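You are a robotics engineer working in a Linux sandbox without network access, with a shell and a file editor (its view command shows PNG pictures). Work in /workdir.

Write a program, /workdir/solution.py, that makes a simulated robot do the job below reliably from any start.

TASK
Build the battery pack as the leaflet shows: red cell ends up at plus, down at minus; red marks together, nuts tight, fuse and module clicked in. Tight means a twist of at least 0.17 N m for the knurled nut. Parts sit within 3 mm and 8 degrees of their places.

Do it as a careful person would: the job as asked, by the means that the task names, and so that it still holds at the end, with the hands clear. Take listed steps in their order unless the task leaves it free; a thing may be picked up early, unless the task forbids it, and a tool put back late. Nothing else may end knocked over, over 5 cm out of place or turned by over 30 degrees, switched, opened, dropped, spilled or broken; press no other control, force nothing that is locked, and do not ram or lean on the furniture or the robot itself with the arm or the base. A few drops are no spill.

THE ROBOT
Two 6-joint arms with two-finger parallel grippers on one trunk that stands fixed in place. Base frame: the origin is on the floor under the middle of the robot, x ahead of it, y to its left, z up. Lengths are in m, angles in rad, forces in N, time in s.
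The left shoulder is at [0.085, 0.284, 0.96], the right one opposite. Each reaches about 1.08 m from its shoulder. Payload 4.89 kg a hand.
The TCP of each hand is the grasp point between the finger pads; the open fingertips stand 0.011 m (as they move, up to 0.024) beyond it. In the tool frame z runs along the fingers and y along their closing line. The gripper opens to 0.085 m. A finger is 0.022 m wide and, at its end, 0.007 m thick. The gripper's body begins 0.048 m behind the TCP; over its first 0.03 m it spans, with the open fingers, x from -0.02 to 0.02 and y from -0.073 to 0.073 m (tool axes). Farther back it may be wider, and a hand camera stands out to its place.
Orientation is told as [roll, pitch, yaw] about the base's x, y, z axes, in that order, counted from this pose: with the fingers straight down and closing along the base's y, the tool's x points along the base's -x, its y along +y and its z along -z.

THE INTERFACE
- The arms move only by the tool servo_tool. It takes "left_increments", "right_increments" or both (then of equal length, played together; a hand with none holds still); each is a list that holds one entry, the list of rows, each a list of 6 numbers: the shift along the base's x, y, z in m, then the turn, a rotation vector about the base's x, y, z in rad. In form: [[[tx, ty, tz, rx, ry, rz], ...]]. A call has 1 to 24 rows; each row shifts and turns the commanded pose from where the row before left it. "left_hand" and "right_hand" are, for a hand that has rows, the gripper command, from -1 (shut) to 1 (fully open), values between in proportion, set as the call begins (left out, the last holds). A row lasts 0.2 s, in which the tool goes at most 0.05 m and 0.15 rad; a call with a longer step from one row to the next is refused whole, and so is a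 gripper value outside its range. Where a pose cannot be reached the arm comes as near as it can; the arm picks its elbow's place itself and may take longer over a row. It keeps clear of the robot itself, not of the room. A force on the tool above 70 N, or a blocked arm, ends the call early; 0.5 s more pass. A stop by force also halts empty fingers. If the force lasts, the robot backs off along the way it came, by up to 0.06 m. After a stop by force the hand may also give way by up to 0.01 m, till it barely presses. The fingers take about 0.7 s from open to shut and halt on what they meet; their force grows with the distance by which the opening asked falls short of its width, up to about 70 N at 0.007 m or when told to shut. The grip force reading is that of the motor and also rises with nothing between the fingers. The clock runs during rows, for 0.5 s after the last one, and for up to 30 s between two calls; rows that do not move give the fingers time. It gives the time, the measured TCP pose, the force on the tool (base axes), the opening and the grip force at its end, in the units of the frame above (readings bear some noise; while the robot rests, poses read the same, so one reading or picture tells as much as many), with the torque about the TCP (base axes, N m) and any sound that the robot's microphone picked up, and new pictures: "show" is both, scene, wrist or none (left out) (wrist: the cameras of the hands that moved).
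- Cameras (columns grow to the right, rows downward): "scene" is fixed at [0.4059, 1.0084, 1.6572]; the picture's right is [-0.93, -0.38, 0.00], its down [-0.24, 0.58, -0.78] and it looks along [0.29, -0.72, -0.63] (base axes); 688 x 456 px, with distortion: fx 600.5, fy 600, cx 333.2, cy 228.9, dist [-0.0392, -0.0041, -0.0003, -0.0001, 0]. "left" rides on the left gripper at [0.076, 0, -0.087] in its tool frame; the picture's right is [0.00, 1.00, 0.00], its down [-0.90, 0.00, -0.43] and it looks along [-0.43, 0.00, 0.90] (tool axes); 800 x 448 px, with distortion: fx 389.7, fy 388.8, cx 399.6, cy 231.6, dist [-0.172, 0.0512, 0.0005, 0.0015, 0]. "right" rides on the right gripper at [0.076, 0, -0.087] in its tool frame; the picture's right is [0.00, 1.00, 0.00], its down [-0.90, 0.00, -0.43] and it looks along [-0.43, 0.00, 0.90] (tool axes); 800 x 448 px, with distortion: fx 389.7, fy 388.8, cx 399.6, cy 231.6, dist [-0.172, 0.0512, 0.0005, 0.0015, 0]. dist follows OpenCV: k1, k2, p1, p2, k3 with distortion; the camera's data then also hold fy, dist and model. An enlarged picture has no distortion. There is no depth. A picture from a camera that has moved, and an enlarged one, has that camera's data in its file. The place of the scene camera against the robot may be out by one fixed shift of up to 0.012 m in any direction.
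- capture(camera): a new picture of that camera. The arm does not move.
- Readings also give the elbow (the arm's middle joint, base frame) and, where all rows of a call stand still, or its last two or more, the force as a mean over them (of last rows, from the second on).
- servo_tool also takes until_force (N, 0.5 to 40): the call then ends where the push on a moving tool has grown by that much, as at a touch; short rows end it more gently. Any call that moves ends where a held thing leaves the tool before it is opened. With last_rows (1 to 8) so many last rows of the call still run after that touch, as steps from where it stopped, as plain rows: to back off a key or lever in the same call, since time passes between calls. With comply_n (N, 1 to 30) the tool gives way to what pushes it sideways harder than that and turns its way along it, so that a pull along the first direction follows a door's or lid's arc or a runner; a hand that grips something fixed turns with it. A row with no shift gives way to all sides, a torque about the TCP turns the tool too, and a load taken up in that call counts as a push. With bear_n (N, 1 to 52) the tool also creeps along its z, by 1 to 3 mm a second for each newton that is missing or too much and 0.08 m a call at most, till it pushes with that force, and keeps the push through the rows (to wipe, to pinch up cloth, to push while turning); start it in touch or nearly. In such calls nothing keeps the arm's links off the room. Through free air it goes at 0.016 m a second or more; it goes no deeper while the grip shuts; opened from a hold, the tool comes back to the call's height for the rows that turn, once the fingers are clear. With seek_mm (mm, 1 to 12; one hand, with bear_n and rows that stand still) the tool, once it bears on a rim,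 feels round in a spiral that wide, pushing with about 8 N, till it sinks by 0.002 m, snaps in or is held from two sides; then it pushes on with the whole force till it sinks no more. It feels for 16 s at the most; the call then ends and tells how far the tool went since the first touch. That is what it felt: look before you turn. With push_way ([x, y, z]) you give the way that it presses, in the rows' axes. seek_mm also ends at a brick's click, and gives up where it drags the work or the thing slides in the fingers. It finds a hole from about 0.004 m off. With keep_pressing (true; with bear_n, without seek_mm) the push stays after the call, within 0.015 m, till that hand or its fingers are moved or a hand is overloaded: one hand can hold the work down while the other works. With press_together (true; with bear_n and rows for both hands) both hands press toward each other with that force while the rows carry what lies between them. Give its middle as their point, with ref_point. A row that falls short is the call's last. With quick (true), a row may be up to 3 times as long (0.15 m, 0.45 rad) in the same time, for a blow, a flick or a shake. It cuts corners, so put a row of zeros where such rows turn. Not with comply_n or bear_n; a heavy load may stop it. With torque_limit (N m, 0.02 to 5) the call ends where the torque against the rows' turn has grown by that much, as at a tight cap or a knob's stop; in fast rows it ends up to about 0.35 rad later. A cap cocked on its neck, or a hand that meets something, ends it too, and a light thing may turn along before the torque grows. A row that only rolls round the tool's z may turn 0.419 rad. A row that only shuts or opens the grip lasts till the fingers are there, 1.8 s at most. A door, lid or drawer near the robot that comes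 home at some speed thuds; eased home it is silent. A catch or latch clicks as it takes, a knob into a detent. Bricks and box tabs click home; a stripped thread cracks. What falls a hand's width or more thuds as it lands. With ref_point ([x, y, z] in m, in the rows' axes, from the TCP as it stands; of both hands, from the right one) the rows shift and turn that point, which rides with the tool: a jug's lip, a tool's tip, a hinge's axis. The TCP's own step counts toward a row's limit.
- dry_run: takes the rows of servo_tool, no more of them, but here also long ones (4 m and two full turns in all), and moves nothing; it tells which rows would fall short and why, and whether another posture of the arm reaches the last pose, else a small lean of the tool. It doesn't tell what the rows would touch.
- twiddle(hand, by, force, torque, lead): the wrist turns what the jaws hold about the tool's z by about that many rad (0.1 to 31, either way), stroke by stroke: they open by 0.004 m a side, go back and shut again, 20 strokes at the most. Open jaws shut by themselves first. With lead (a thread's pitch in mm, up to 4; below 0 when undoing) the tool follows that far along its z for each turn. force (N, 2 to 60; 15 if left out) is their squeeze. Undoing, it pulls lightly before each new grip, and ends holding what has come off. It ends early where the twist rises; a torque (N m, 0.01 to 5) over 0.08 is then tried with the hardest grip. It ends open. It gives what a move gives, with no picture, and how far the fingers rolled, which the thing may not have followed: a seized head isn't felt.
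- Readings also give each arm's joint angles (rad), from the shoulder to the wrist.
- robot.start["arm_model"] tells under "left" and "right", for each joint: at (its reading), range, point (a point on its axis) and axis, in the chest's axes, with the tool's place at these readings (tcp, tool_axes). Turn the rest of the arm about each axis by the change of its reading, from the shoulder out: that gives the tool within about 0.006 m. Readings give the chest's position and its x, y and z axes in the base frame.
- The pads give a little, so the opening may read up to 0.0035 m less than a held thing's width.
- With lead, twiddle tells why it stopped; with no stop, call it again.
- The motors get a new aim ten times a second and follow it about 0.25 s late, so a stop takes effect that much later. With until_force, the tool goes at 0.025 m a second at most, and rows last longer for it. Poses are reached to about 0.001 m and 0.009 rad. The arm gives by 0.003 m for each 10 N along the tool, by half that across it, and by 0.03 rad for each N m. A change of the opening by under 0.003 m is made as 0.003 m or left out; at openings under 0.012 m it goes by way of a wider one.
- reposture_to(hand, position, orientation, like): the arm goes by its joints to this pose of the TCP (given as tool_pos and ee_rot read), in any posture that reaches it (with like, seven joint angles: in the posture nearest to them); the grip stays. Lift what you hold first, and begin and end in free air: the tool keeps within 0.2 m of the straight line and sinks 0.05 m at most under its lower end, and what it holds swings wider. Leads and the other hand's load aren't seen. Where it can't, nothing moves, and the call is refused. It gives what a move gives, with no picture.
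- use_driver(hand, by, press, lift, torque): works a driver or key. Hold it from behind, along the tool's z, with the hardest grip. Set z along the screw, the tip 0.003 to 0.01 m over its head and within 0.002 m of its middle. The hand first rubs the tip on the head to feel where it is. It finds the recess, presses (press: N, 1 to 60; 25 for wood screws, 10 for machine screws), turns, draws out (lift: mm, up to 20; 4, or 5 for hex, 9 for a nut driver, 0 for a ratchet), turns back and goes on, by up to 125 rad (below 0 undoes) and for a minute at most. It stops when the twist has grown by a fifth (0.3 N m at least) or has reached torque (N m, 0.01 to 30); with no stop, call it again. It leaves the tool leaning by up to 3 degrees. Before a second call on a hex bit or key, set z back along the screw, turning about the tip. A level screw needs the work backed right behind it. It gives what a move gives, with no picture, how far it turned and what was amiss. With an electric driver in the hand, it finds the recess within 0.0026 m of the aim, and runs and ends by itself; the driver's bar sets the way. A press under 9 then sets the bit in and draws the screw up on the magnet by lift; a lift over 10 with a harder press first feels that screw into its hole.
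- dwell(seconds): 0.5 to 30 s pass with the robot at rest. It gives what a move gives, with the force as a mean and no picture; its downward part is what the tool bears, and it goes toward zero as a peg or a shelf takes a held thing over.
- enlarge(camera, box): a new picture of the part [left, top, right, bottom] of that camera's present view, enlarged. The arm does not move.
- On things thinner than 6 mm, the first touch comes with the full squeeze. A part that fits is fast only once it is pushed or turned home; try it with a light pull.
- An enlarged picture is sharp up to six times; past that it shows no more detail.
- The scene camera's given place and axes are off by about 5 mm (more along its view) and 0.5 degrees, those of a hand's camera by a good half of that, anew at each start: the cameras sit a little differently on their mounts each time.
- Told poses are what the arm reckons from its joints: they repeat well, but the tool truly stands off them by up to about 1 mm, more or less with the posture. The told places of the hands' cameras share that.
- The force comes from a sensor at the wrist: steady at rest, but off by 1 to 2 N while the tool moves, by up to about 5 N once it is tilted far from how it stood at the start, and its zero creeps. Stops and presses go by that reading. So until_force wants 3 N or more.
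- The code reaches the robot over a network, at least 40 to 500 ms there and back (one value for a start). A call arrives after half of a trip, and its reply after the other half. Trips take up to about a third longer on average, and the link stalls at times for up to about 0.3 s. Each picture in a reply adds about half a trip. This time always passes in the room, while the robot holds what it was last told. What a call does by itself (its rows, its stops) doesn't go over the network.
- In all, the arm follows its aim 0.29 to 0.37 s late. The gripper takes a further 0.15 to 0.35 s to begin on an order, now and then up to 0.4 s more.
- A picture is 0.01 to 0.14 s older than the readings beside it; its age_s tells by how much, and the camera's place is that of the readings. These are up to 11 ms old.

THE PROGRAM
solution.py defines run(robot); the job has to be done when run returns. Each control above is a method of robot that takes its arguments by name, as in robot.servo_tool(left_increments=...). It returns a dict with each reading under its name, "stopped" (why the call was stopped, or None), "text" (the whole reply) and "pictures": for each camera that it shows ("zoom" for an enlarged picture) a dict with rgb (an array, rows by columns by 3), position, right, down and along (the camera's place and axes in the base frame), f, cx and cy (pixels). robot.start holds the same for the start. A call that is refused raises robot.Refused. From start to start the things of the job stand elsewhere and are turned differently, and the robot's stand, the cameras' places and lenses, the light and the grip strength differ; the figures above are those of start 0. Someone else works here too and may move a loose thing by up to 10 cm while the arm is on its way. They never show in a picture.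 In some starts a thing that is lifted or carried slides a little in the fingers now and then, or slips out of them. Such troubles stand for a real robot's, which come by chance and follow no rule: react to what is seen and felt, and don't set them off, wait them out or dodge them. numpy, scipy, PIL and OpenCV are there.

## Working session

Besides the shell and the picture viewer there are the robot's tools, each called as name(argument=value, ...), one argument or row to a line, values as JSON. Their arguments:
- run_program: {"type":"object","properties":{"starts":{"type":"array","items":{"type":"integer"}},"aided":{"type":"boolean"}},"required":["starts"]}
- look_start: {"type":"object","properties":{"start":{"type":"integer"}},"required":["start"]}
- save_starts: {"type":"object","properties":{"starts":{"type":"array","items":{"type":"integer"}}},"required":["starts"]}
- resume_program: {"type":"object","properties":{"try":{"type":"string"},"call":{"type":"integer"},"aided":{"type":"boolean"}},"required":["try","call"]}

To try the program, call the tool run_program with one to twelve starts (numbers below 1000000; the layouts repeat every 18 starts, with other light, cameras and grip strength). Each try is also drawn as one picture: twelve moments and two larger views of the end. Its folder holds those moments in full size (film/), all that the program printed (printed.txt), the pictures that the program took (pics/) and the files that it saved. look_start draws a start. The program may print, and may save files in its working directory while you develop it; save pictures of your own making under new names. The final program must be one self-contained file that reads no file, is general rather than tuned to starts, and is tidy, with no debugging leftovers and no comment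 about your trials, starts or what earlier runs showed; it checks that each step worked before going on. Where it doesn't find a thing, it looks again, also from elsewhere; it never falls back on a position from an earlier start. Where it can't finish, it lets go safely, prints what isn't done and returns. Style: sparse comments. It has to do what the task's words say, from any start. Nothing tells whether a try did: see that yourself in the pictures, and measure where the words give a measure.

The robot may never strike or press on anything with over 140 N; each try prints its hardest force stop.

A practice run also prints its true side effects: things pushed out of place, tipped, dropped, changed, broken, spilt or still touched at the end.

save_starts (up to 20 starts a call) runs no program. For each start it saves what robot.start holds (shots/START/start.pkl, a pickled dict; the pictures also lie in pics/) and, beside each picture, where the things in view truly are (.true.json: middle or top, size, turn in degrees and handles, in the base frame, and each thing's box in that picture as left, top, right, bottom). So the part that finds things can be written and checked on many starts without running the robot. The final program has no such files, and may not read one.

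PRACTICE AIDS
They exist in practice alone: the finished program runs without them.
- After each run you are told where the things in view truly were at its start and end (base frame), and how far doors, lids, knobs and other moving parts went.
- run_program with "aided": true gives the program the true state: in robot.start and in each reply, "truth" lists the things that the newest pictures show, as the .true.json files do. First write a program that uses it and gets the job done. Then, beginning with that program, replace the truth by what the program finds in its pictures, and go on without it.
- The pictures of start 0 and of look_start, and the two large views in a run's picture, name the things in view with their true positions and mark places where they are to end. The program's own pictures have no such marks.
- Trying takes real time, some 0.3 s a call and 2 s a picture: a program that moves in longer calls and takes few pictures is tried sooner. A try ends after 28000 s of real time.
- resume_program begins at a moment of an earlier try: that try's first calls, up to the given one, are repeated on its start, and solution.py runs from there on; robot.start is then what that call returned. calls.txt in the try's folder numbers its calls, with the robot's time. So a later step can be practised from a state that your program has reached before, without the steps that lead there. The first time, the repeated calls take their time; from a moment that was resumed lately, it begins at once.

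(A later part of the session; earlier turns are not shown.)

```bash
cd /workdir && cat src/40_arm.py src/45_plan.py
```

```text
# ---------------------------------------------------------------- the arms

class Trouble(Exception):
    pass


class Link:
    """The robot and its newest readings."""

    def __init__(self, robot):
        self.robot, self.reading = robot, dict(robot.start)

    def call(self, control, **arguments):
        try:
            reply = getattr(self.robot, control)(**arguments)
        except self.robot.Refused as refusal:
            raise Trouble(f'{control} was refused: {refusal}')
        self.reading.update(reply)
        return reply


class Arm(Linkage):
    def __init__(self, link, name):
        super().__init__(name)
        self.link = link
        self.correction = np.eye(4)
        self.lens = View(link.reading['pictures'][name])
        self.mount = inverse(self.pose) @ self.lens.told
        self.aim = self.pose
        self.held = self.hold = self.grasp = None
        self.mishaps = Counter()

    def read(self, key):
        return np.array(self.link.reading[f'{self.name}_{key}'])

    @property
    def pose(self):
        pose = shift(*self.read('tool_pos') + self.bias)
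        pose[:3, :3] = Rotation.from_euler('xyz', self.read('ee_rot')).as_matrix()
        return pose @ turn(Y, 180)

    @property
    def joints(self):
        return np.delete(self.read('joint angles'), 2)

    @property
    def opening(self):
        return float(self.read('gripper_width')) / MM

    def play(self, poses, opening=None, **options):
        """Steers the commanded pose through these poses. Gives the reason if that was stopped."""
        if opening is not None:
            options[f'{self.name}_hand'] = float(np.clip(opening / 42.5 - 1, -1, 1))
        for first in range(0, len(poses), 24):
            stretch = [self.aim, *poses[first:first + 24]]
            rows = [between(a, b).round(6).tolist() for a, b in zip(stretch, stretch[1:])]
            stopped = self.link.call('servo_tool', **{f'{self.name}_increments': [rows]}, **options)['stopped']
            # Readings scatter round the commanded pose, so they only nudge its estimate.
            miss = between(stretch[-1], self.pose)
            self.aim = self.pose if stopped or np.linalg.norm(miss[:3]) > 1.5 * MM else nudge(stretch[-1], 0.3 * miss)
            if stopped:
                return stopped

    def follow(self, poses, opening=None):
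        stopped = self.play([*poses, poses[-1]], opening)
        if stopped:
            raise Trouble(f'the {self.name} arm was stopped: {stopped}')
        if distance(self.pose, poses[-1]) > 0.01:
            raise Trouble(f'the {self.name} arm fell short')

    def stretch(self, target, step):
        way = between(self.aim, target)
        count = int(max(np.linalg.norm(way[:3]) / step, np.linalg.norm(way[3:]) / (3 * step))) + 1
        return [nudge(self.aim, way * k / count) for k in range(1, count + 1)]

    def line(self, target, step=0.03, opening=None):
        self.follow(self.stretch(target, step), opening)

    def settle(self, target):
        """The arm ignores very small steps, so it takes up the last bit with a hop."""
        for _ in range(2):
            miss = between(self.pose, target)
            if np.linalg.norm(miss[:2]) < 0.3 * MM and np.linalg.norm(miss[3:]) < 0.006:
                break
            self.aim = self.pose
            self.follow([raised(target, 3 * MM), target])

    def feel(self, target, force=4.0, opening=None, step=0.005):
        """Goes straight toward the target. True if it touched something on the way."""
        return bool(self.play(self.stretch(target, step), opening, until_force=force))

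    def set_opening(self, width):
        self.play([self.aim], width)

    def bear(self, force, rows, **options):
        reply = self.link.call('servo_tool', **{f'{self.name}_increments': [[[0.0] * 6] * rows]}, bear_n=force, push_way=[0, 0, -1], **options)
        note('  bear', force, between(self.aim, self.pose) / MM, self.read('force'), reply.get('heard'), str(reply['stopped'])[30:90])
        self.aim = self.pose
        return reply.get('heard')

    def push(self, force, rows=2, **options):
        """Bears down with this force and eases off again. Gives the lowest pose and what was heard."""
        heard, loaded = self.bear(force, rows, **options), self.pose
        for _ in range(3):
            if self.read('force')[2] < 8:
                break
            self.bear(4, rows, comply_n=2)
        return min(loaded, self.pose, key=lambda pose: pose[2, 3]), heard

    def roll_left(self, pose, way):
        """How many degrees the wrist can still roll from this pose, about the tool's z (way 1) or against it (way -1)."""
        return np.degrees(ROLL_END + way * self.side * self.solve(pose)[0][5])

    def roll(self, way, opening=None, step=23, pivot=np.eye(4), **options):
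        """Sets the fingers, then rolls the wrist as far as it goes."""
        degrees = way * self.roll_left(self.aim, way)
        angles = np.linspace(0, degrees, int(abs(degrees) / step) + 2)
        return self.play([self.aim @ pivot @ turn(Z, a) @ inverse(pivot) for a in angles], opening, **options)

    def sweep(self, start, end):
        """Joint angles from start to end, close enough for one row each."""
        count = 1
        while True:
            joints = np.linspace(start, end, count + 1)
            poses = self.chain(joints)[0]
            steps = np.array([between(a, b) for a, b in zip(poses, poses[1:])])
            excess = max(np.linalg.norm(steps[:, :3], axis=1).max() / 0.046, np.linalg.norm(steps[:, 3:], axis=1).max() / 0.138)
            if excess <= 1:
                return joints[1:]
            count = max(count + 1, int(count * excess))

    def cloud(self):
        opening = max(round(self.opening), 0)
        if self.held is None:
            return hand_cloud(OPEN, min(opening, OPEN))[::3]
        return np.vstack([hand_cloud(opening, opening)[::3], apply(self.grasp, self.held.part.cloud)])

    def route(self, target, terrain, other, berth=0.015):
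        """Poses that lead to the target over everything on the bench and clear of the other arm, if there are any."""
        goal, strain = self.solve(target)
        if not np.isfinite(strain):
            raise Trouble(f'a pose is out of the {self.name} arm\'s reach')
        own = self.cloud()
        theirs = cKDTree(np.vstack([apply(other.pose, other.cloud()), skin(other.chain(other.joints)[1])]))

        def room(joints):
            pose, balls = self.chain(joints)
            points = np.vstack([apply(pose, own), skin(balls)])
            return min(-terrain.rise(points, WIDE), theirs.query(points[::4], distance_upper_bound=berth + 0.02)[0].min() - berth)

        needed = min(0.008, room(self.joints) - 0.002, max(room(goal) - 0.002, 0))
        for height, back in ((0, 0), (0.03, 0), (0.06, 0), (0.1, 0), (0.15, 0), (0.06, 0.12), (0.15, 0.2)):
            aside = shift(-back, self.side * back, height)
            stops = [self.solve(self.within_reach(aside @ pose))[0] for pose in (self.pose, target) if height]
            stops = [self.joints, *stops, goal]
            path = np.vstack([self.sweep(a, b) for a, b in zip(stops, stops[1:])])
            halves = (path + np.vstack([stops[0], path[:-1]])) / 2
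            if all(room(joints) >= needed for joints in np.vstack([path, halves])):
                return self.chain(path)[0]

    def travel(self, poses):
        if poses is None:
            raise Trouble(f'there is no free way for the {self.name} arm')
        self.follow(poses, OPEN if self.held is None else None)

    def view(self, picture):
        picture = dict(picture, position=np.array(picture['position']) + self.bias)
        return View(picture, self.correction, [(finger_pieces(self.opening * MM), self.pose)])

    def look(self):
        return self.view(self.link.call('capture', camera=self.name)['pictures'][self.name])

    def look_at(self, points):
        """An enlarged picture that takes in these points."""
        pixels = np.clip(self.lens.project(points, self.pose @ self.mount @ self.correction), 0, self.lens.size)
        low, high = pixels.min(0), pixels.max(0)
        half = self.lens.size / 2 * np.clip(((high - low + 30) / self.lens.size).max(), 1 / 6, 1)
        middle = np.clip((low + high) / 2, half, self.lens.size - half)
        area = np.r_[middle - half, middle + half].astype(int).tolist()
        return self.view(self.link.call('enlarge', camera=self.name, box=area)['pictures']['zoom'])


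# ---------------------------------------------------------------- planning

Grab = namedtuple('Grab', 'cost arm hold twin opening short')
Meeting = namedtuple('Meeting', 'pose twin')
Leg = namedtuple('Leg', 'cost grabs goal')
Shove = namedtuple('Shove', 'cost arm start end')
HOVER, HEADROOM = 0.055, 0.014
MISHAP_COST, HANDOVER_COST, RELAY_COST, BLIND_COST = 1.5, 4.0, 8.0, 14.0
PASSING_GAP = 8


def squared_up(part, pose):
    """For a round part, the like pose whose y axis is level."""
    if not part.round:
        return pose
    axis = pose[:3, 2]
    if abs(axis[2]) > 0.999:
        return frame(pose[:3, 3], X, Z * np.sign(axis[2]))
    return frame(pose[:3, 3], np.cross(np.cross(Z, axis), axis), axis)


class Planner:
    """Chooses hands and holds that take one kind of part from one pose to another."""

    def __init__(self, part, arms, pack, terrain):
        self.part, self.arms, self.pack, self.terrain = part, arms, pack, terrain
        self.meetings = {}

    def clearance(self, tool, hold, gaps, short):
        """(cost, opening, height lost) of the best way to fit the fingers in here."""
        ways = []
        for rank, gap in enumerate(gaps):
            opening = min(round(hold.width + 2 * gap), OPEN)
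            points = apply(tool, hand_cloud(opening, round(hold.width)))
            for margin, cost in ((ROOMY, 0), (TIGHT, 1.2)):
                lost = self.terrain.rise(points, margin) + 0.6 * MM
                if lost <= short:
                    ways.append((cost + 0.6 * rank + max(lost, 0) * 60, opening, max(lost, 0)))
            if ways and min(ways)[0] < 0.6:
                break
        return min(ways, default=None)

    def grabs(self, pose, holds=None, gaps=(7, 3.5), short=0.0):
        """The best way to apply each hold with each hand to the part at this pose."""
        found = {}
        twins = np.array(self.part.twins)
        lift = max(HOVER, self.terrain.rise(apply(pose, self.part.cloud), WIDE) + HEADROOM)
        for hold in holds or HOLDS[self.part]:
            tools = pose @ twins @ hold.pose
            downward = (tools[:, 2, 2] < -0.42) & (np.abs(tools[:, 2, 1]) < 0.3)
            if not downward.any():
                continue
            fits = functools.cache(lambda k: self.clearance(tools[k], hold, gaps, short))
            for arm in self.arms:
                joints, strain = arm.solve(tools)
                costs = np.where(downward, np.maximum(strain, arm.solve(raised(tools, lift))[1]), np.inf)
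                costs += (1 + tools[:, 2, 2]) + 4 * np.abs(tools[:, 2, 1]) + hold.cost / 2 + MISHAP_COST * max(arm.mishaps[hold] - 1, 0)
                best = np.inf
                for k in np.argsort(costs):
                    if costs[k] >= best:
                        break
                    if fits(k) and costs[k] + fits(k)[0] < best and self.terrain.rise(skin(arm.chain(joints[k])[1]), WIDE) < -0.01:
                        clear = self.terrain.rise(apply(tools[k], hand_cloud(OPEN, round(hold.width))), WIDE) + HEADROOM
                        if clear < lift or np.isfinite(arm.solve(raised(tools[k], clear))[1]):
                            best = costs[k] + fits(k)[0]
                            found[arm, hold] = Grab(best, arm, hold, twins[k], *fits(k)[1:])
        return found

    def meeting(self, giver, taker):
        """Where the part is best passed between two grabs, the hands coming from above and from their own sides."""
        key = giver.arm, giver.hold, taker.hold
        if key not in self.meetings:
            self.meetings[key] = None
            best = 0
            for twin in self.part.twins[::6 if self.part.round else 1]:
                tools = giver.hold.pose, twin @ taker.hold.pose
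                room = hands_apart(tools, [round(grab.hold.width + 2 * PASSING_GAP) for grab in (giver, taker)])
                ways = tools[0][:3, 2], tools[1][:3, 2]
                if room <= best or not 80 < angle(*ways) < 140:
                    continue
                lie = frame(np.zeros(3), Y, -Z) @ inverse(frame(np.zeros(3), giver.arm.side * (ways[1] - ways[0]), ways[0] + ways[1]))
                for height, (x, y) in itertools.product((0.115, 0.15), ((-0.04, 0.1), (-0.09, 0.04), (-0.14, -0.05))):
                    pose = shift(*self.pack[:3, 3] + (x, y, height)) @ lie
                    if all(self.roomy(grab.arm, pose @ tool) for grab, tool in zip((giver, taker), tools)):
                        best, self.meetings[key] = room, Meeting(pose, twin)
                        break
        return self.meetings[key]

    def roomy(self, arm, tool):
        joints, strain = arm.solve(np.array([tool, tool @ shift(z=-0.08)]))
        points = np.vstack([apply(tool, hand_cloud(40, 40)), skin(arm.chain(joints[0])[1])])
        return strain.max() < 0.8 and self.terrain.rise(points, WIDE) < -HEADROOM

    def link(self, start, end, goal):
        """The cheapest leg from the grabs at the start to those at the goal, by way of the other hand if need be."""
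        legs = [Leg(start[key].cost + end[key].cost, (start[key], end[key]), goal) for key in start if key in end]
        passing = [Grab(0, arm, hold, np.eye(4), 0, 0) for arm in self.arms for hold in HOLDS[self.part] if hold.passing]
        for first, last in itertools.product(start.values(), end.values()) if passing else ():
            cost = first.cost + last.cost + HANDOVER_COST
            if first.arm is last.arm:
                legs += [Leg(cost + HANDOVER_COST / 2, (first, middle, last), goal) for middle in passing if middle.arm is not first.arm]
            elif first.hold.passing or last.hold.passing:
                legs.append(Leg(cost, (first, last), goal))
        for leg in sorted(legs, key=lambda leg: leg.cost):
            if all(a.arm is b.arm or self.meeting(a, b) for a, b in zip(leg.grabs, leg.grabs[1:])):
                return leg

    def free_spots(self, near, least, count):
        """The most open spots of the mat that have at least this much room."""
        spots = apply(self.pack, np.array(grid_of(range(-150, 180, 10), range(-350, 351, 10), [MAT])) * MM)
        flat = np.abs(self.terrain.maps[TIGHT] - spots[0, 2]) < 2 * MM
        room = cv2.distanceTransform(flat.astype(np.uint8), cv2.DIST_L2, 5)[tuple(((spots[:, :2] - self.terrain.corner) / MM).astype(int).T)] * MM
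        worth = np.where(room > least, np.minimum(room, min(self.part.radius, 0.06) + 0.03), -np.inf)
        worth -= 0.03 * np.linalg.norm(spots - near, axis=1) + 0.1 * np.maximum(spots[:, 0] - 0.75, 0)
        for _ in range(count):
            if np.isfinite(worth.max()):
                spot = spots[worth.argmax()]
                worth[np.linalg.norm(spots - spot, axis=1) < 0.07] = -np.inf
                yield spot

    def free_poses(self, near):
        """Ways to set the part down on open stretches of the mat."""
        for spot, lie in itertools.product(self.free_spots(near, min(self.part.radius, 0.06) + 0.004, 5), self.part.settings):
            for yaw in [0] if self.part.round and abs(lie[2, 2]) > 0.9 else range(0, 360, 30):
                pose = shift(*spot) @ turn(Z, yaw) @ lie
                if self.terrain.rise(apply(pose, self.part.cloud), ROOMY) < 2 * MM:
                    yield pose

    def unloadings(self, arm):
        """(cost, tool pose) of the ways to set down what this hand holds: as the part should lie, or else just as it hangs."""
        held, cloud = arm.pose @ arm.grasp, arm.cloud()
        for pose in self.free_poses(held[:3, 3]):
            yield from ((grab.cost, pose @ grab.twin @ inverse(arm.grasp)) for grab in self.grabs(pose, [arm.hold]).values())
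        for (rank, spot), yaw in itertools.product(enumerate(self.free_spots(held[:3, 3], 0.015, 14)), range(0, 360, 45)):
            tool = shift(*spot) @ turn(Z, yaw) @ shift(*-held[:3, 3]) @ arm.pose
            tool = raised(tool, self.terrain.rise(apply(tool, cloud), ROOMY))
            fall = apply(tool @ arm.grasp, self.part.cloud)[:, 2].min() - spot[2]
            strain = arm.solve(np.array([tool, raised(tool, HOVER)]))[1].max()
            if np.isfinite(strain):
                yield RELAY_COST + rank / 4 + 200 * fall + strain, tool

    def relay(self, start, end, near):
        """The first leg of the cheapest way that sets the part down once or twice."""
        holds = dict.fromkeys(HOLDS[self.part] + [grab.hold for grab in sorted(start.values(), key=lambda grab: grab.cost)[:6]])
        stops = [(pose, grabs) for pose in self.free_poses(near) if (grabs := self.grabs(pose, holds, (7,)))]
        into = [(leg, grabs) for pose, grabs in stops if (leg := self.link(start, grabs, pose))]
        onward = [(leg.cost, grabs) for _, grabs in stops if (leg := self.link(grabs, end, None))]
        ways = [(first.cost + cost, first) for first, grabs in into for cost, others in onward if grabs is others]
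        if not ways:
            ways = [(first.cost + grabs[key].cost + others[key].cost + cost + RELAY_COST, first)
                    for first, grabs in into for cost, others in onward for key in grabs if key in others]
        cost, first = min(ways, key=lambda way: way[0], default=(0, None))
        return first and first._replace(cost=cost + RELAY_COST)

    def pushers(self, cloud, bearing, length):
        """The ways to push these points that far along the ground with the shut fingertips."""
        way, middle = turn(Z, bearing)[:3, 0], cloud.mean(0)
        ground = self.terrain.height(middle, TIGHT)
        for yaw, lean in itertools.product(range(0, 360, 90), (0, 20, -20, 40)):
            tool = pointing(middle, bearing + yaw, lean) @ shift(z=-fingertip(0))
            points = apply(tool, hand_cloud(0, 0))
            step = Z * (ground + 2.5 * MM - points[:, 2].min())
            low = points[points[:, 2] + step[2] < cloud[:, 2].max() + 2 * MM]
            step += way * ((cloud @ way).min() - (low @ way).max() - 3 * MM)
            if all(self.terrain.rise(points + step + way * along, TIGHT) < -MM for along in np.linspace(0, length, 5)):
                start, end = shift(*step) @ tool, shift(*step + way * length) @ tool
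                for arm in self.arms:
                    strain = arm.solve(np.array([start, end, raised(start, HOVER), raised(end, HOVER)]))[1].max()
                    if np.isfinite(strain):
                        yield Shove(strain + abs(lean) / 20 + (yaw % 180 > 0) / 2, arm, start, end)

    def shove(self, pose):
        """The best way to push a part that no hold fits out of its tight spot."""
        cloud = apply(pose, self.part.cloud)
        core = cloud - (cloud - cloud.mean(0)) * (0.2, 0.2, 0)
        shoves = []
        for bearing, length in itertools.product(range(0, 360, 15), (0.02, 0.04, 0.07)):
            way = turn(Z, bearing)[:3, 0] * length
            if all(abs(self.terrain.rise(core + way * share, TIGHT)) < 4 * MM for share in np.linspace(0.1, 1, 10)):
                for shove in sorted(self.pushers(cloud, bearing, length), key=lambda shove: shove.cost)[:1]:
                    ends = [self.grabs(nudge(pose, np.r_[way, 0, 0, yaw]), None, (7,), 1.2 * MM) for yaw in (-0.5, 0, 0.5)]
                    shoves.append(shove._replace(cost=shove.cost - 20 * length - 2 * sum(len(grabs) ** 0.5 for grabs in ends)))
        return min(shoves, key=lambda shove: shove.cost, default=None)


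def hands_apart(tools, openings):
    """The room between the bodies of two hands; none if their fingers meet."""
    clouds = [hand_cloud(opening, opening - 2 * PASSING_GAP)[::2] for opening in openings]
    room = np.inf
    for mine, theirs in ((0, 1), (1, 0)):
        gaps = cKDTree(apply(tools[theirs], clouds[theirs])).query(apply(tools[mine], clouds[mine]), distance_upper_bound=0.06)[0]
        room = min(room, gaps[clouds[mine][:, 2] < -0.048].min(), 0.06) * (gaps.min() > 0.003)
    return room
```

```bash
cd /workdir && cat src/50_bench.py; cat harness.py; cat lab.py; kill -- -$(cat /tmp/bash_jobs.1000/893f3f59e72f/pid) 2>/dev/null
```

```text
# ---------------------------------------------------------------- the bench: what lies where

PACK_GUESS = shift(0.82, 0, 0.778)
KIT = {PLATE: 1, SPACER: 1, GUARD: 2, CELL: 8, FUSE: 1, MODULE: 1, SLEEVE: 2, NUT: 2}
AREA = np.array(BENCH[0]) * MM, np.array(BENCH[1]) * MM, 2 * MM
SURVEY_SHIFTS = (0, 0), (0.03, 0.06), (-0.03, -0.05)


class Thing:
    def __init__(self, part, pose):
        self.part, self.pose = part, pose


def levelled(pose):
    return frame(pose[:3, 3], pose[:3, 0], Z)


class Bench:
    def __init__(self, robot):
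        self.link = Link(robot)
        self.arms = [Arm(self.link, name) for name in HANDS]
        self.pack, self.plus_columns = PACK_GUESS, ()
        self.loose, self.built, self.surveyed, self.sweeps = [], [], False, 0

    def fixed(self):
        return [(HOLDER.pieces, self.pack), (FITTINGS.pieces, self.pack)] + [(part.pieces, self.pack @ pose) for part, pose in self.built]

    def things(self, without=None):
        held = [without] + [arm.held for arm in self.arms]
        return self.fixed() + [(thing.part.pieces, thing.pose) for thing in self.loose if thing not in held]

    def terrain(self, without=None):
        return Terrain(self.pack, self.things(without) + [(UNSEEN, self.pack)] * (not self.surveyed))

    def other(self, arm):
        return self.arms[arm is self.arms[0]]

    def park(self, arm):
        spot = pointing((0.48, 0.46 * arm.side, 1.03))
        if distance(arm.pose, spot) > 0.02:
            arm.travel(arm.route(spot, self.terrain(), self.other(arm)))

    def go(self, arm, target):
        other, terrain = self.other(arm), self.terrain()
        crowded = arm.side * (target[1, 3] - other.pose[1, 3]) < 0.22 or distance(arm.pose, other.pose) < 0.2
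        poses = None if crowded else arm.route(target, terrain, other, 0.06)
        if poses is None:
            self.park(other)
            poses = arm.route(target, terrain, other)
        arm.travel(poses)

    def look_from(self, arm, position, yaw=0, lean=0):
        self.park(self.other(arm))
        self.go(arm, arm.within_reach(pointing(position, yaw, lean)))
        return arm.look()

    def find_holder(self):
        views = []
        for x, y in ((0.66, 0.05), (0.66, -0.2), (0.66, 0.3), (0.54, 0.05), (0.76, -0.1), (0.76, 0.2)):
            views.append(self.look_from(self.arms[y < 0], (x, y, 1.05)))
            found = recognise(HOLDER, Survey.over(views, self.pack, (-0.3, 0.3), (-0.5, 0.5), 2 * MM), 1)
            if found:
                self.pack = levelled(found[0][1])
                return
        raise Trouble('the holder was not found')

    def calibrate(self, arm):
        """Learns from pictures of the holder how the hand's camera sits and where this arm reckons the holder."""
        side, middle = arm.side, self.pack[:3, 3]
        stands = [((-0.05, 0.08 * side, 0.145), 0, 0), ((0, 0, 0.125), 0, 0), ((0, 0.05 * side, 0.145), -90 * side, 0),
                  ((0, 0.02 * side, 0.125), -150 * side, 0), ((-0.08, 0.08 * side, 0.125), -45 * side, 30),
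                  ((-0.06, 0.04 * side, 0.125), 150 * side, -35)]
        views = []
        for offset, yaw, lean in stands + [(np.add(offset, (-0.02, 0.01, 0.03)), yaw / 2, lean) for offset, yaw, lean in stands]:
            views.append(self.look_from(arm, middle + offset, yaw, lean))
            if len(views) % len(stands) == 0:
                correction, pose, quality = best_calibration(views, self.pack, arm.opening * MM)
                note('calibrated', arm.name, between(np.eye(4), correction) / MM, between(self.pack, pose) / MM, quality)
                if quality > 0.5:
                    break
        else:
            raise Trouble(f'the {arm.name} camera does not make out the holder')
        arm.correction = correction
        if arm is self.arms[0]:
            self.pack = levelled(pose)
            for view in views:
                view.pose = view.told @ correction
            self.plus_columns = plus_marks(self.pack, views)
        offset = self.pack[:3, 3] - pose[:3, 3]
        arm.bias, arm.aim = arm.bias + offset, shift(*offset) @ arm.aim

    def close_ups(self, point, radius, count, without=None):
        """Enlarged pictures of a spot, from different sides."""
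        terrain, others = self.terrain(), nearby(self.things(without), point)
        near = point + radius * np.array(grid_of((-0.5, 0.5), (-0.5, 0.5), (-0.2, 0.3)))
        stands = []
        for arm, yaw, lean in itertools.product(self.arms, range(-180, 180, 30), (0, -25, 15)):
            tool = pointing(point, yaw, lean)
            camera = tool @ arm.mount
            tool = shift(*point - camera[:3, 3] - 0.21 * camera[:3, 2]) @ tool
            tool = raised(tool, max(terrain.rise(apply(tool, hand_cloud(OPEN, OPEN)), WIDE) + HEADROOM, 0))
            eye = (tool @ arm.mount)[:3, 3]
            unseen = np.any([hidden(pieces, apply(inverse(pose), eye), apply(inverse(pose), near)) for pieces, pose in others], 0).mean()
            away = distance(arm.pose, tool) + np.linalg.norm(between(arm.pose, tool)[3:]) / 6
            stands.append([arm.solve(tool)[1] + 6 * unseen + away + abs(lean) / 50, arm, tool, unit(eye - point)])
        for _ in range(count):
            cost, arm, tool, way = min(stands, key=lambda stand: stand[0])
            if not np.isfinite(cost):
                break
            self.go(arm, tool)
            yield arm.look_at(point + radius * BALL)
            for stand in stands:
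                stand[0] += max(40 - angle(way, stand[3]), 0) / 8 + 2 * (stand[1] is not arm)

    def lying(self, part):
        return [thing for thing in self.loose if thing.part is part]

    def missing(self, part):
        return KIT[part] - sum(built is part for built, _ in self.built) - len(self.lying(part))

    def find_coloured(self, views):
        survey = Survey.over(views, self.pack, *AREA)
        for part in KIT:
            if part.probes and self.missing(part):
                self.loose += [Thing(part, pose) for _, pose in recognise(part, survey, self.missing(part), self.things())]

    def find_plain(self, views):
        """Finds the sleeves and nuts; a closer look settles those that are doubtful or do not lie flat."""
        def open_spot(ground):
            return (any(self.missing(part) for part in PLAIN)
                    and all(np.linalg.norm((thing.pose[:3, 3] - ground)[:2]) > 0.014 for thing in self.loose))

        doubtful = []
        for _, ground in Survey.over(views, self.pack, *AREA, self.things()).oddities(10):
            if open_spot(ground):
                others = nearby(self.things(), ground)
                quality, part, pose = identify(ground, best_views(views, ground + 0.01 * Z, 3, others), others)
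                note('spot', part.name, round(quality, 2), show(pose))
                if quality > 0.56 and abs(pose[2, 2]) > 0.99 and self.missing(part):
                    self.loose.append(Thing(part, pose))
                elif quality > 0.3:
                    doubtful.append((quality, ground))
        for _, ground in sorted(doubtful, key=lambda entry: -entry[0])[:5]:
            if open_spot(ground):
                quality, part, pose = identify(ground, list(self.close_ups(ground + 0.008 * Z, 0.03, 2)), nearby(self.things(), ground))
                note('close', part.name, round(quality, 2), show(pose))
                if quality > 0.55 and self.missing(part):
                    self.loose.append(Thing(part, pose))

    def find_on_pack(self, part):
        """Looks for a part that may have fallen onto the pack."""
        views, known = list(self.close_ups(self.pack[:3, 3] + 0.04 * Z, 0.1, 3)), self.things()
        survey = Survey.over(views, self.pack, (-0.054, 0.055), (-0.09, 0.091), 2 * MM)
        survey.ground[..., 2] = ndimage.median_filter(Terrain(self.pack, self.fixed()).height(survey.ground, TIGHT), 9)
        if part.probes:
            found = recognise(part, survey, 1, known)
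        else:
            spots = survey.ground[4::9, 4::9].reshape(-1, 3)
            found = [identify(spot, best_views(views, spot + 0.01 * Z, 2, known), known, [part])[::2] for spot in spots]
        worth, pose = max([entry for entry in found if not is_known(part, entry[1], known)], key=lambda entry: entry[0], default=(0, None))
        note('on pack', part.name, worth, pose is not None and show(pose))
        if worth > 0.55:
            self.loose.append(Thing(part, pose))

    def keep_faces(self, nuts):
        """A nut's two faces look alike, so those found anew keep the face they were known to lie on."""
        for earlier in nuts:
            nut = min(self.lying(NUT), key=lambda nut: distance(nut.pose, earlier.pose), default=earlier)
            if distance(nut.pose, earlier.pose) < 0.12 and angle(nut.pose[:3, 2], earlier.pose[:3, 2]) > 135:
                nut.pose = nut.pose @ FLIPPED

    def survey(self, known=(), lost=None):
        """Looks over the whole bench and finds the loose parts anew; from other stands too while any is missing."""
        self.surveyed, views, nuts = False, [], self.lying(NUT)
        for _ in range(2):
            dx, dy = SURVEY_SHIFTS[self.sweeps % len(SURVEY_SHIFTS)]
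            self.sweeps += 1
            for k, y in enumerate((0.4, 0.22, 0.04, -0.14, -0.32)):
                for x in (-0.02, -0.13)[::(-1) ** k]:
                    views.append(self.look_from(self.arms[y < 0], self.pack[:3, 3] + (x + dx, y + dy, 0.22)))
            self.loose = list(known)
            self.find_coloured(views)
            self.find_plain(views)
            if lost and self.missing(lost):
                self.find_on_pack(lost)
            self.keep_faces(nuts)
            note('survey', [(thing.part.name, show(thing.pose)) for thing in self.loose])
            if not any(self.missing(part) for part in KIT):
                break
        self.surveyed = True

    def confirm(self, thing, view):
        """Measures a thing again. False if it is no longer there. Where glare hides its colour, its outline must tell."""
        part, others = thing.part, nearby(self.things(thing), thing.pose[:3, 3])
        worth, pose = search(part, thing.pose, [view], [0], others)
        note('confirm', part.name, round(worth, 2), between(thing.pose, pose) / MM)
        there = worth > (0.45 if part.probes else 0.35) or fit(part.pieces, pose, [view], [0.5] * 6, MM, others=others)[1] > 0.65
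        if not there or angle(pose[:3, 2], thing.pose[:3, 2]) > 30:
            return False
        thing.pose = pose
        return True
"""dev only: loads src, gives note/show, checkpoints"""
import glob, pickle, copyreg, time, sys, os, traceback
import numpy as np
for f in sorted(glob.glob('/workdir/src/[0-9]*.py')): exec(compile(open(f).read(), f, 'exec'))
np.set_printoptions(precision=1,suppress=True,linewidth=250)
Piece.slack=.0005
STATE={'calls':0,'t':0,'pics':0}
def fmt(x):
    if isinstance(x,(float,np.floating)): return f'{x:.2f}'
    if isinstance(x,(list,tuple)): return '('+' '.join(map(fmt,x))+')'
    return str(x)
def note(*a):
    line=' '.join([f"[{STATE['calls']} {STATE['t']:.0f}s]",*map(fmt,a)])
    if '/runs/' in os.getcwd() or 'workdir' not in os.getcwd():
        with open('notes.txt','a') as f: f.write(line+'\n')
    else: print(line,flush=True)
def heading(v): return np.degrees(np.arctan2(v[1],v[0]))
def show(p): return '%.4f,%.4f,%.4f/%.0f/%.0f'%(*p[:3,3],angle(p[:3,2],Z),heading(p[:3,2] if abs(p[2,2])<.95 else p[:3,0]))
PARTS={p.name:p for p in KIT}
def part_named(n): return PARTS[n]
copyreg.pickle(Part,lambda p:(part_named,(p.name,)))
_call=Link.call
def call(self,control,**kw):
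    r=_call(self,control,**kw); STATE['calls']+=1; STATE['t']=r.get('t',STATE['t'])
    extra={k:v for k,v in r.items() if 'sound' in k or 'hear' in k}
    if extra and any(extra.values()): note('SOUND',extra)
    elif any(w in r.get('text','') for w in ('click','thud','crack','sound')): note('TEXT',odd_text(r))
    return r
Link.call=call
def checkpoint(job,label=''):
    robot,reading=job.link.robot,job.link.reading; job.link.robot=None; job.link.reading={k:v for k,v in reading.items() if k!='pictures'}
    pickle.dump((job,dict(STATE)),open(f"ck{STATE['calls']}.pkl",'wb')); job.link.robot,job.link.reading=robot,reading
    note('CHECKPOINT',label)
def restore(robot,path):
    job,st=pickle.load(open(path,'rb')); STATE.update(st); job.link.robot=robot
    for arm in job.arms: arm.mishaps=Counter()
    if robot:
        job.link.reading.update(robot.start)
        for arm in job.arms: arm.aim=arm.pose
    return job

def _view_state(v): return {k:x for k,x in v.__dict__.items() if k not in('smooth','maps')}
def _view_set(v,d): v.__dict__.update(d); v.smooth=cv2.GaussianBlur(v.rgb.astype(np.float32),(0,0),0.8); v.maps={}
View.__getstate__=_view_state; View.__setstate__=_view_set
_fit=fit
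def fit(pieces,guess,views,spread,*a,**k):
    r=_fit(pieces,guess,views,spread,*a,**k)
    caller=sys._getframe(1)
    if caller.f_code.co_name=='track': caller=sys._getframe(2)
    if STATE.get('record') and '/src/3' not in caller.f_code.co_filename:
        os.makedirs('fits',exist_ok=True); name=next((p.name for p in [*KIT,HOLDER] if p.pieces is pieces),'other')
        n=len(glob.glob(f"fits/{STATE['calls']:04d}_*"))
        pickle.dump((name,pieces,guess,views,spread,a,k,r),open(f"fits/{STATE['calls']:04d}_{n}_{caller.f_code.co_name}_{name}.pkl",'wb'))
    return r
REAL={}
_call2=Link.call
def call2(self,control,**kw):
    t=time.time(); t0=STATE['t']; r=_call2(self,control,**kw); e=REAL.setdefault(control,[0,0,0]); e[0]+=1; e[1]+=time.time()-t; e[2]+=STATE['t']-t0; return r
Link.call=call2
def timing(): note('REAL',{k:[round(x) for x in v] for k,v in REAL.items()},'cpu',round(time.process_time()))

def odd_text(reply): return ' | '.join(l for l in reply['text'].splitlines() if l and not l.startswith(('left_','right_','chest','t:','stopped')))[:500]
_regard=Job.regard
def regard(self,arm,view,others=()):
    try: _regard(self,arm,view,others)
    finally:
        if STATE.get('zoom') and arm.held.part not in (CELL,PLATE):
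            pose=arm.pose@arm.grasp; v=arm.look_at(apply(pose,arm.held.part.cloud)); os.makedirs('fits',exist_ok=True)
            pickle.dump((arm.held.part.name,arm.held.part.pieces,pose,[v],(1.5,.5,1.5,1,2,1),(1.5*MM,arm.pose[:3,:3]),{},(pose,0)),open(f"fits/{STATE['calls']:04d}_z_{arm.held.part.name}.pkl",'wb'))
Job.regard=regard

def whole(robot):
    achieve,prepare=Job.achieve,Job.prepare
    def a(job,seat): achieve(job,seat); checkpoint(job,seat.label)
    def p(job): prepare(job); checkpoint(job,'prepared')
    Job.achieve,Job.prepare=a,p
    try: run(robot)
    finally: timing()
_persist=persist
def persist(label,attempts,step):
    def s(again):
        try: return step(again)
        except Trouble as e: note('TROUBLE',label,e); raise
    return _persist(label,attempts,s)

def inject(plan,seed):
    """drops parts on purpose on their way to the seat. plan: {seat index: (low, high) share of the way}"""
    rng=np.random.default_rng(seed); align=Job.align
    def a(job,grab,seat):
        k=len(job.built)
        if k in plan:
            low,high=plan.pop(k); arm=grab.arm; home=job.pack@seat.pose@grab.twin@inverse(arm.grasp); travel=Arm.travel
            def t(self,poses):
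                if self is not arm or poses is None: return travel(self,poses)
                Arm.travel=travel
                d=np.array([np.linalg.norm((p@arm.grasp-job.pack)[:2,3]) for p in poses]); want=rng.uniform(low,high)
                n=max(int(np.argmin(np.abs(d-want))),0); self.follow(poses[:n+1]); note('INJECTED drop',seat.label,show(inverse(job.pack)@self.pose@self.grasp))
                self.set_opening(self.hold.width+10); self.set_opening(max(self.hold.width-8,0)); raise Trouble('injected')
            Arm.travel=t
        return align(job,grab,seat)
    Job.align=a

_follow=Arm.follow
def follow(self,poses,opening=None):
    try: _follow(self,poses,opening)
    except Trouble as e:
        note('FOLLOW',len(poses),between(self.pose,poses[-1])/MM,self.joints*100,self.solve(poses[-1])[0]*100,self.read('force'),odd_text(self.link.reading)); raise
Arm.follow=follow
import pickle, glob, json, sys, time
from harness import *
from PIL import Image
from scipy.optimize import least_squares
np.set_printoptions(precision=4,suppress=True,linewidth=200)
def draw(view, items, scale=1):
    im=cv2.resize(view.rgb,None,fx=scale,fy=scale,interpolation=cv2.INTER_CUBIC)
    for pieces,pose in items:
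        pts,n,i=outline(pieces,pose,view)
        if len(pts):
            for u,v in (view.project(apply(pose,pts))+.5)*scale-.5:
                cv2.circle(im,(int(u*16),int(v*16)),16,(0,255,255),-1,cv2.LINE_AA,4)
    return im
def sheet(ims,cols,path='/workdir/pics/a.png',width=None,rot=True):
    h,w=ims[0].shape[:2]
    if width: h=int(h*width/w); w=width
    ims=[cv2.resize(i[::-1,::-1] if rot else i,(w,h),interpolation=cv2.INTER_AREA) for i in ims]
    while len(ims)%cols: ims.append(ims[0]*0)
    Image.fromarray(np.vstack([np.hstack(ims[i:i+cols]) for i in range(0,len(ims),cols)])).save(path)
def bundle(build, dims, pose, hv, corr, free_cam=True, free_pose=(0,1,2,3,4,5), reaches=(5,4,3,2,1.5,1,.7,.5,.5)):
    """dims dict refined along with pose and camera corrections"""
    names=list(dims); hands=sorted({h for h,v in hv}) if free_cam else []
    for reach in reaches:
        pieces=build(**dims)
        for h,v in hv: v.pose=v.told@corr[h]
        found=[match(pieces,pose,v,reach*MM) for h,v in hv]
        # derivative of contour points wrt dims through nearest vertices
        dP=[]
        for n in names:
            p2=build(**{**dims,n:dims[n]+1e-2}); row=[]
            for f in found:
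                D=np.zeros_like(f[0])
                for i in np.unique(f[4]):
                    m=f[4]==i; V=pieces[i].points; dV=(p2[i].points-V)/1e-2
                    A=np.c_[V,np.ones(len(V))]; coef=np.linalg.lstsq(A,dV,rcond=1e-9)[0]
                    D[m]=np.c_[f[0][m],np.ones(m.sum())]@coef
                row.append(D)
            dP.append(row)
        fp=list(free_pose)
        def unpack(x):
            s=np.zeros(6); s[fp]=x[:len(fp)]*1e-3
            c={h:corr[h]@nudge(np.eye(4),x[len(fp)+6*i:len(fp)+6*i+6]*1e-3) for i,h in enumerate(hands)}
            return nudge(pose,s),{**corr,**c},x[len(fp)+6*len(hands):]
        def res(x):
            P,c,dd=unpack(x); o=[]
            for k,((h,v),f) in enumerate(zip(hv,found)):
                pts=f[0]+sum(d*dP[j][k] for j,d in enumerate(dd)) if len(dd) else f[0]
                o.append(misses(P,v,(pts,f[1],f[2]),v.told@c[h])*f[3]/MM)
            return np.concatenate(o+[x*0.02])
        r=least_squares(res,np.zeros(len(fp)+6*len(hands)+len(names)),loss='cauchy',f_scale=max(reach*.2,.12),max_nfev=15)
        pose,corr,dd=unpack(r.x); dims={n:dims[n]+d for n,d in zip(names,dd)}
    for h,v in hv: v.pose=v.told@corr[h]
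    print('median miss mm',np.median(np.abs(r.fun)).round(3),'pos',pose[:3,3],'rot',np.degrees(Rotation.from_matrix(pose[:3,:3]).as_rotvec()).round(2),{n:round(float(d),2) for n,d in dims.items()})
    return dims,pose,corr
def shape(build,dims,items,reaches=(1.5,1,.7,.5,.4,.4),prior=.3):
    """items: [(views,pose)] each with a free pose; dims shared"""
    names=list(dims); poses=[p for v,p in items]
    for reach in reaches:
        pieces=build(**dims); found=[[match(pieces,p,v,reach*MM) for v in vs] for (vs,_),p in zip(items,poses)]
        def deriv(n,f):
            p2=build(**{**dims,n:dims[n]+1e-2}); D=np.zeros_like(f[0])
            for i in np.unique(f[4]):
                m=f[4]==i; V=pieces[i].points; dV=(p2[i].points-V)/1e-2
                D[m]=np.c_[f[0][m],np.ones(m.sum())]@np.linalg.lstsq(np.c_[V,np.ones(len(V))],dV,rcond=1e-9)[0]
            return D
        dP=[[np.array([deriv(n,f) for n in names]) for f in fs] for fs in found]
        def res(x):
            o=[]
            for k,((vs,_),p) in enumerate(zip(items,poses)):
                P=nudge(p,x[len(names)+6*k:][:6]*1e-3*[1,1,1,20,20,20])
                for v,f,D in zip(vs,found[k],dP[k]): o.append(misses(P,v,(f[0]+np.tensordot(x[:len(names)],D,1),f[1],f[2]))*f[3]/MM)
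            return np.concatenate(o+[x*prior*.3])
        r=least_squares(res,np.zeros(len(names)+6*len(items)),loss='cauchy',f_scale=max(reach*.2,.08),max_nfev=12)
        dims={n:dims[n]+d for n,d in zip(names,r.x)}; poses=[nudge(p,r.x[len(names)+6*k:][:6]*1e-3*[1,1,1,20,20,20]) for k,p in enumerate(poses)]
    print('median',np.median(np.abs(r.fun)).round(3),{n:round(float(d),2) for n,d in dims.items()},[(between(a[1],p)/MM) for a,p in zip(items,poses)])
    return dims,poses
def load_view(path,arm,opening):
    """a picture of a run, as the arm would have made it: (view, tool pose)"""
    pic=json.load(open(path+'.json')); pic=pic.get('camera',pic) if isinstance(pic.get('camera'),dict) else pic
    pic['rgb']=np.array(Image.open(path+'.png').convert('RGB')); pic['position']=np.array(pic['position'])+arm.bias
    for k in('right','along','down'): pic[k]=np.array(pic[k])
    v=View(pic,arm.correction); tool=v.told@inverse(arm.mount); v.blockers=[(finger_pieces(opening*MM),tool)]
    return v,tool
def last_ck(run,built=None):
    for c in sorted(glob.glob(f'runs/{run}/ck*.pkl'),key=lambda f:int(f.split('ck')[-1][:-4]))[::-1]:
        job=restore(None,c)
        if built is None or len(job.built)==built: return job
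def topview(job,centre,half=.15,extra=(),scale=2):
    t=Terrain(job.pack,job.things()+list(extra)); h=t.maps[TIGHT]; i,j=((np.array(centre[:2])-t.corner)/MM).astype(int); n=int(half/MM)
    im=np.clip((h[max(i-n,0):i+n,j-n:j+n]-.735)/.13,0,1)**.5
    return cv2.resize(cv2.applyColorMap((im*255).astype(np.uint8),cv2.COLORMAP_TURBO)[...,::-1],None,fx=scale,fy=scale,interpolation=cv2.INTER_NEAREST)
def pic_of(run,n):
    calls=[int(l.split()[0]) for l in open(f'runs/{run}/calls.txt') if 'capture' in l or 'enlarge' in l]
    fs=[f for f in sorted(glob.glob(f'runs/{run}/pics/*.png'),key=lambda f:int(os.path.basename(f).split('_')[0])) if not os.path.basename(f).startswith('000')]
    return fs[calls.index(n)]
```

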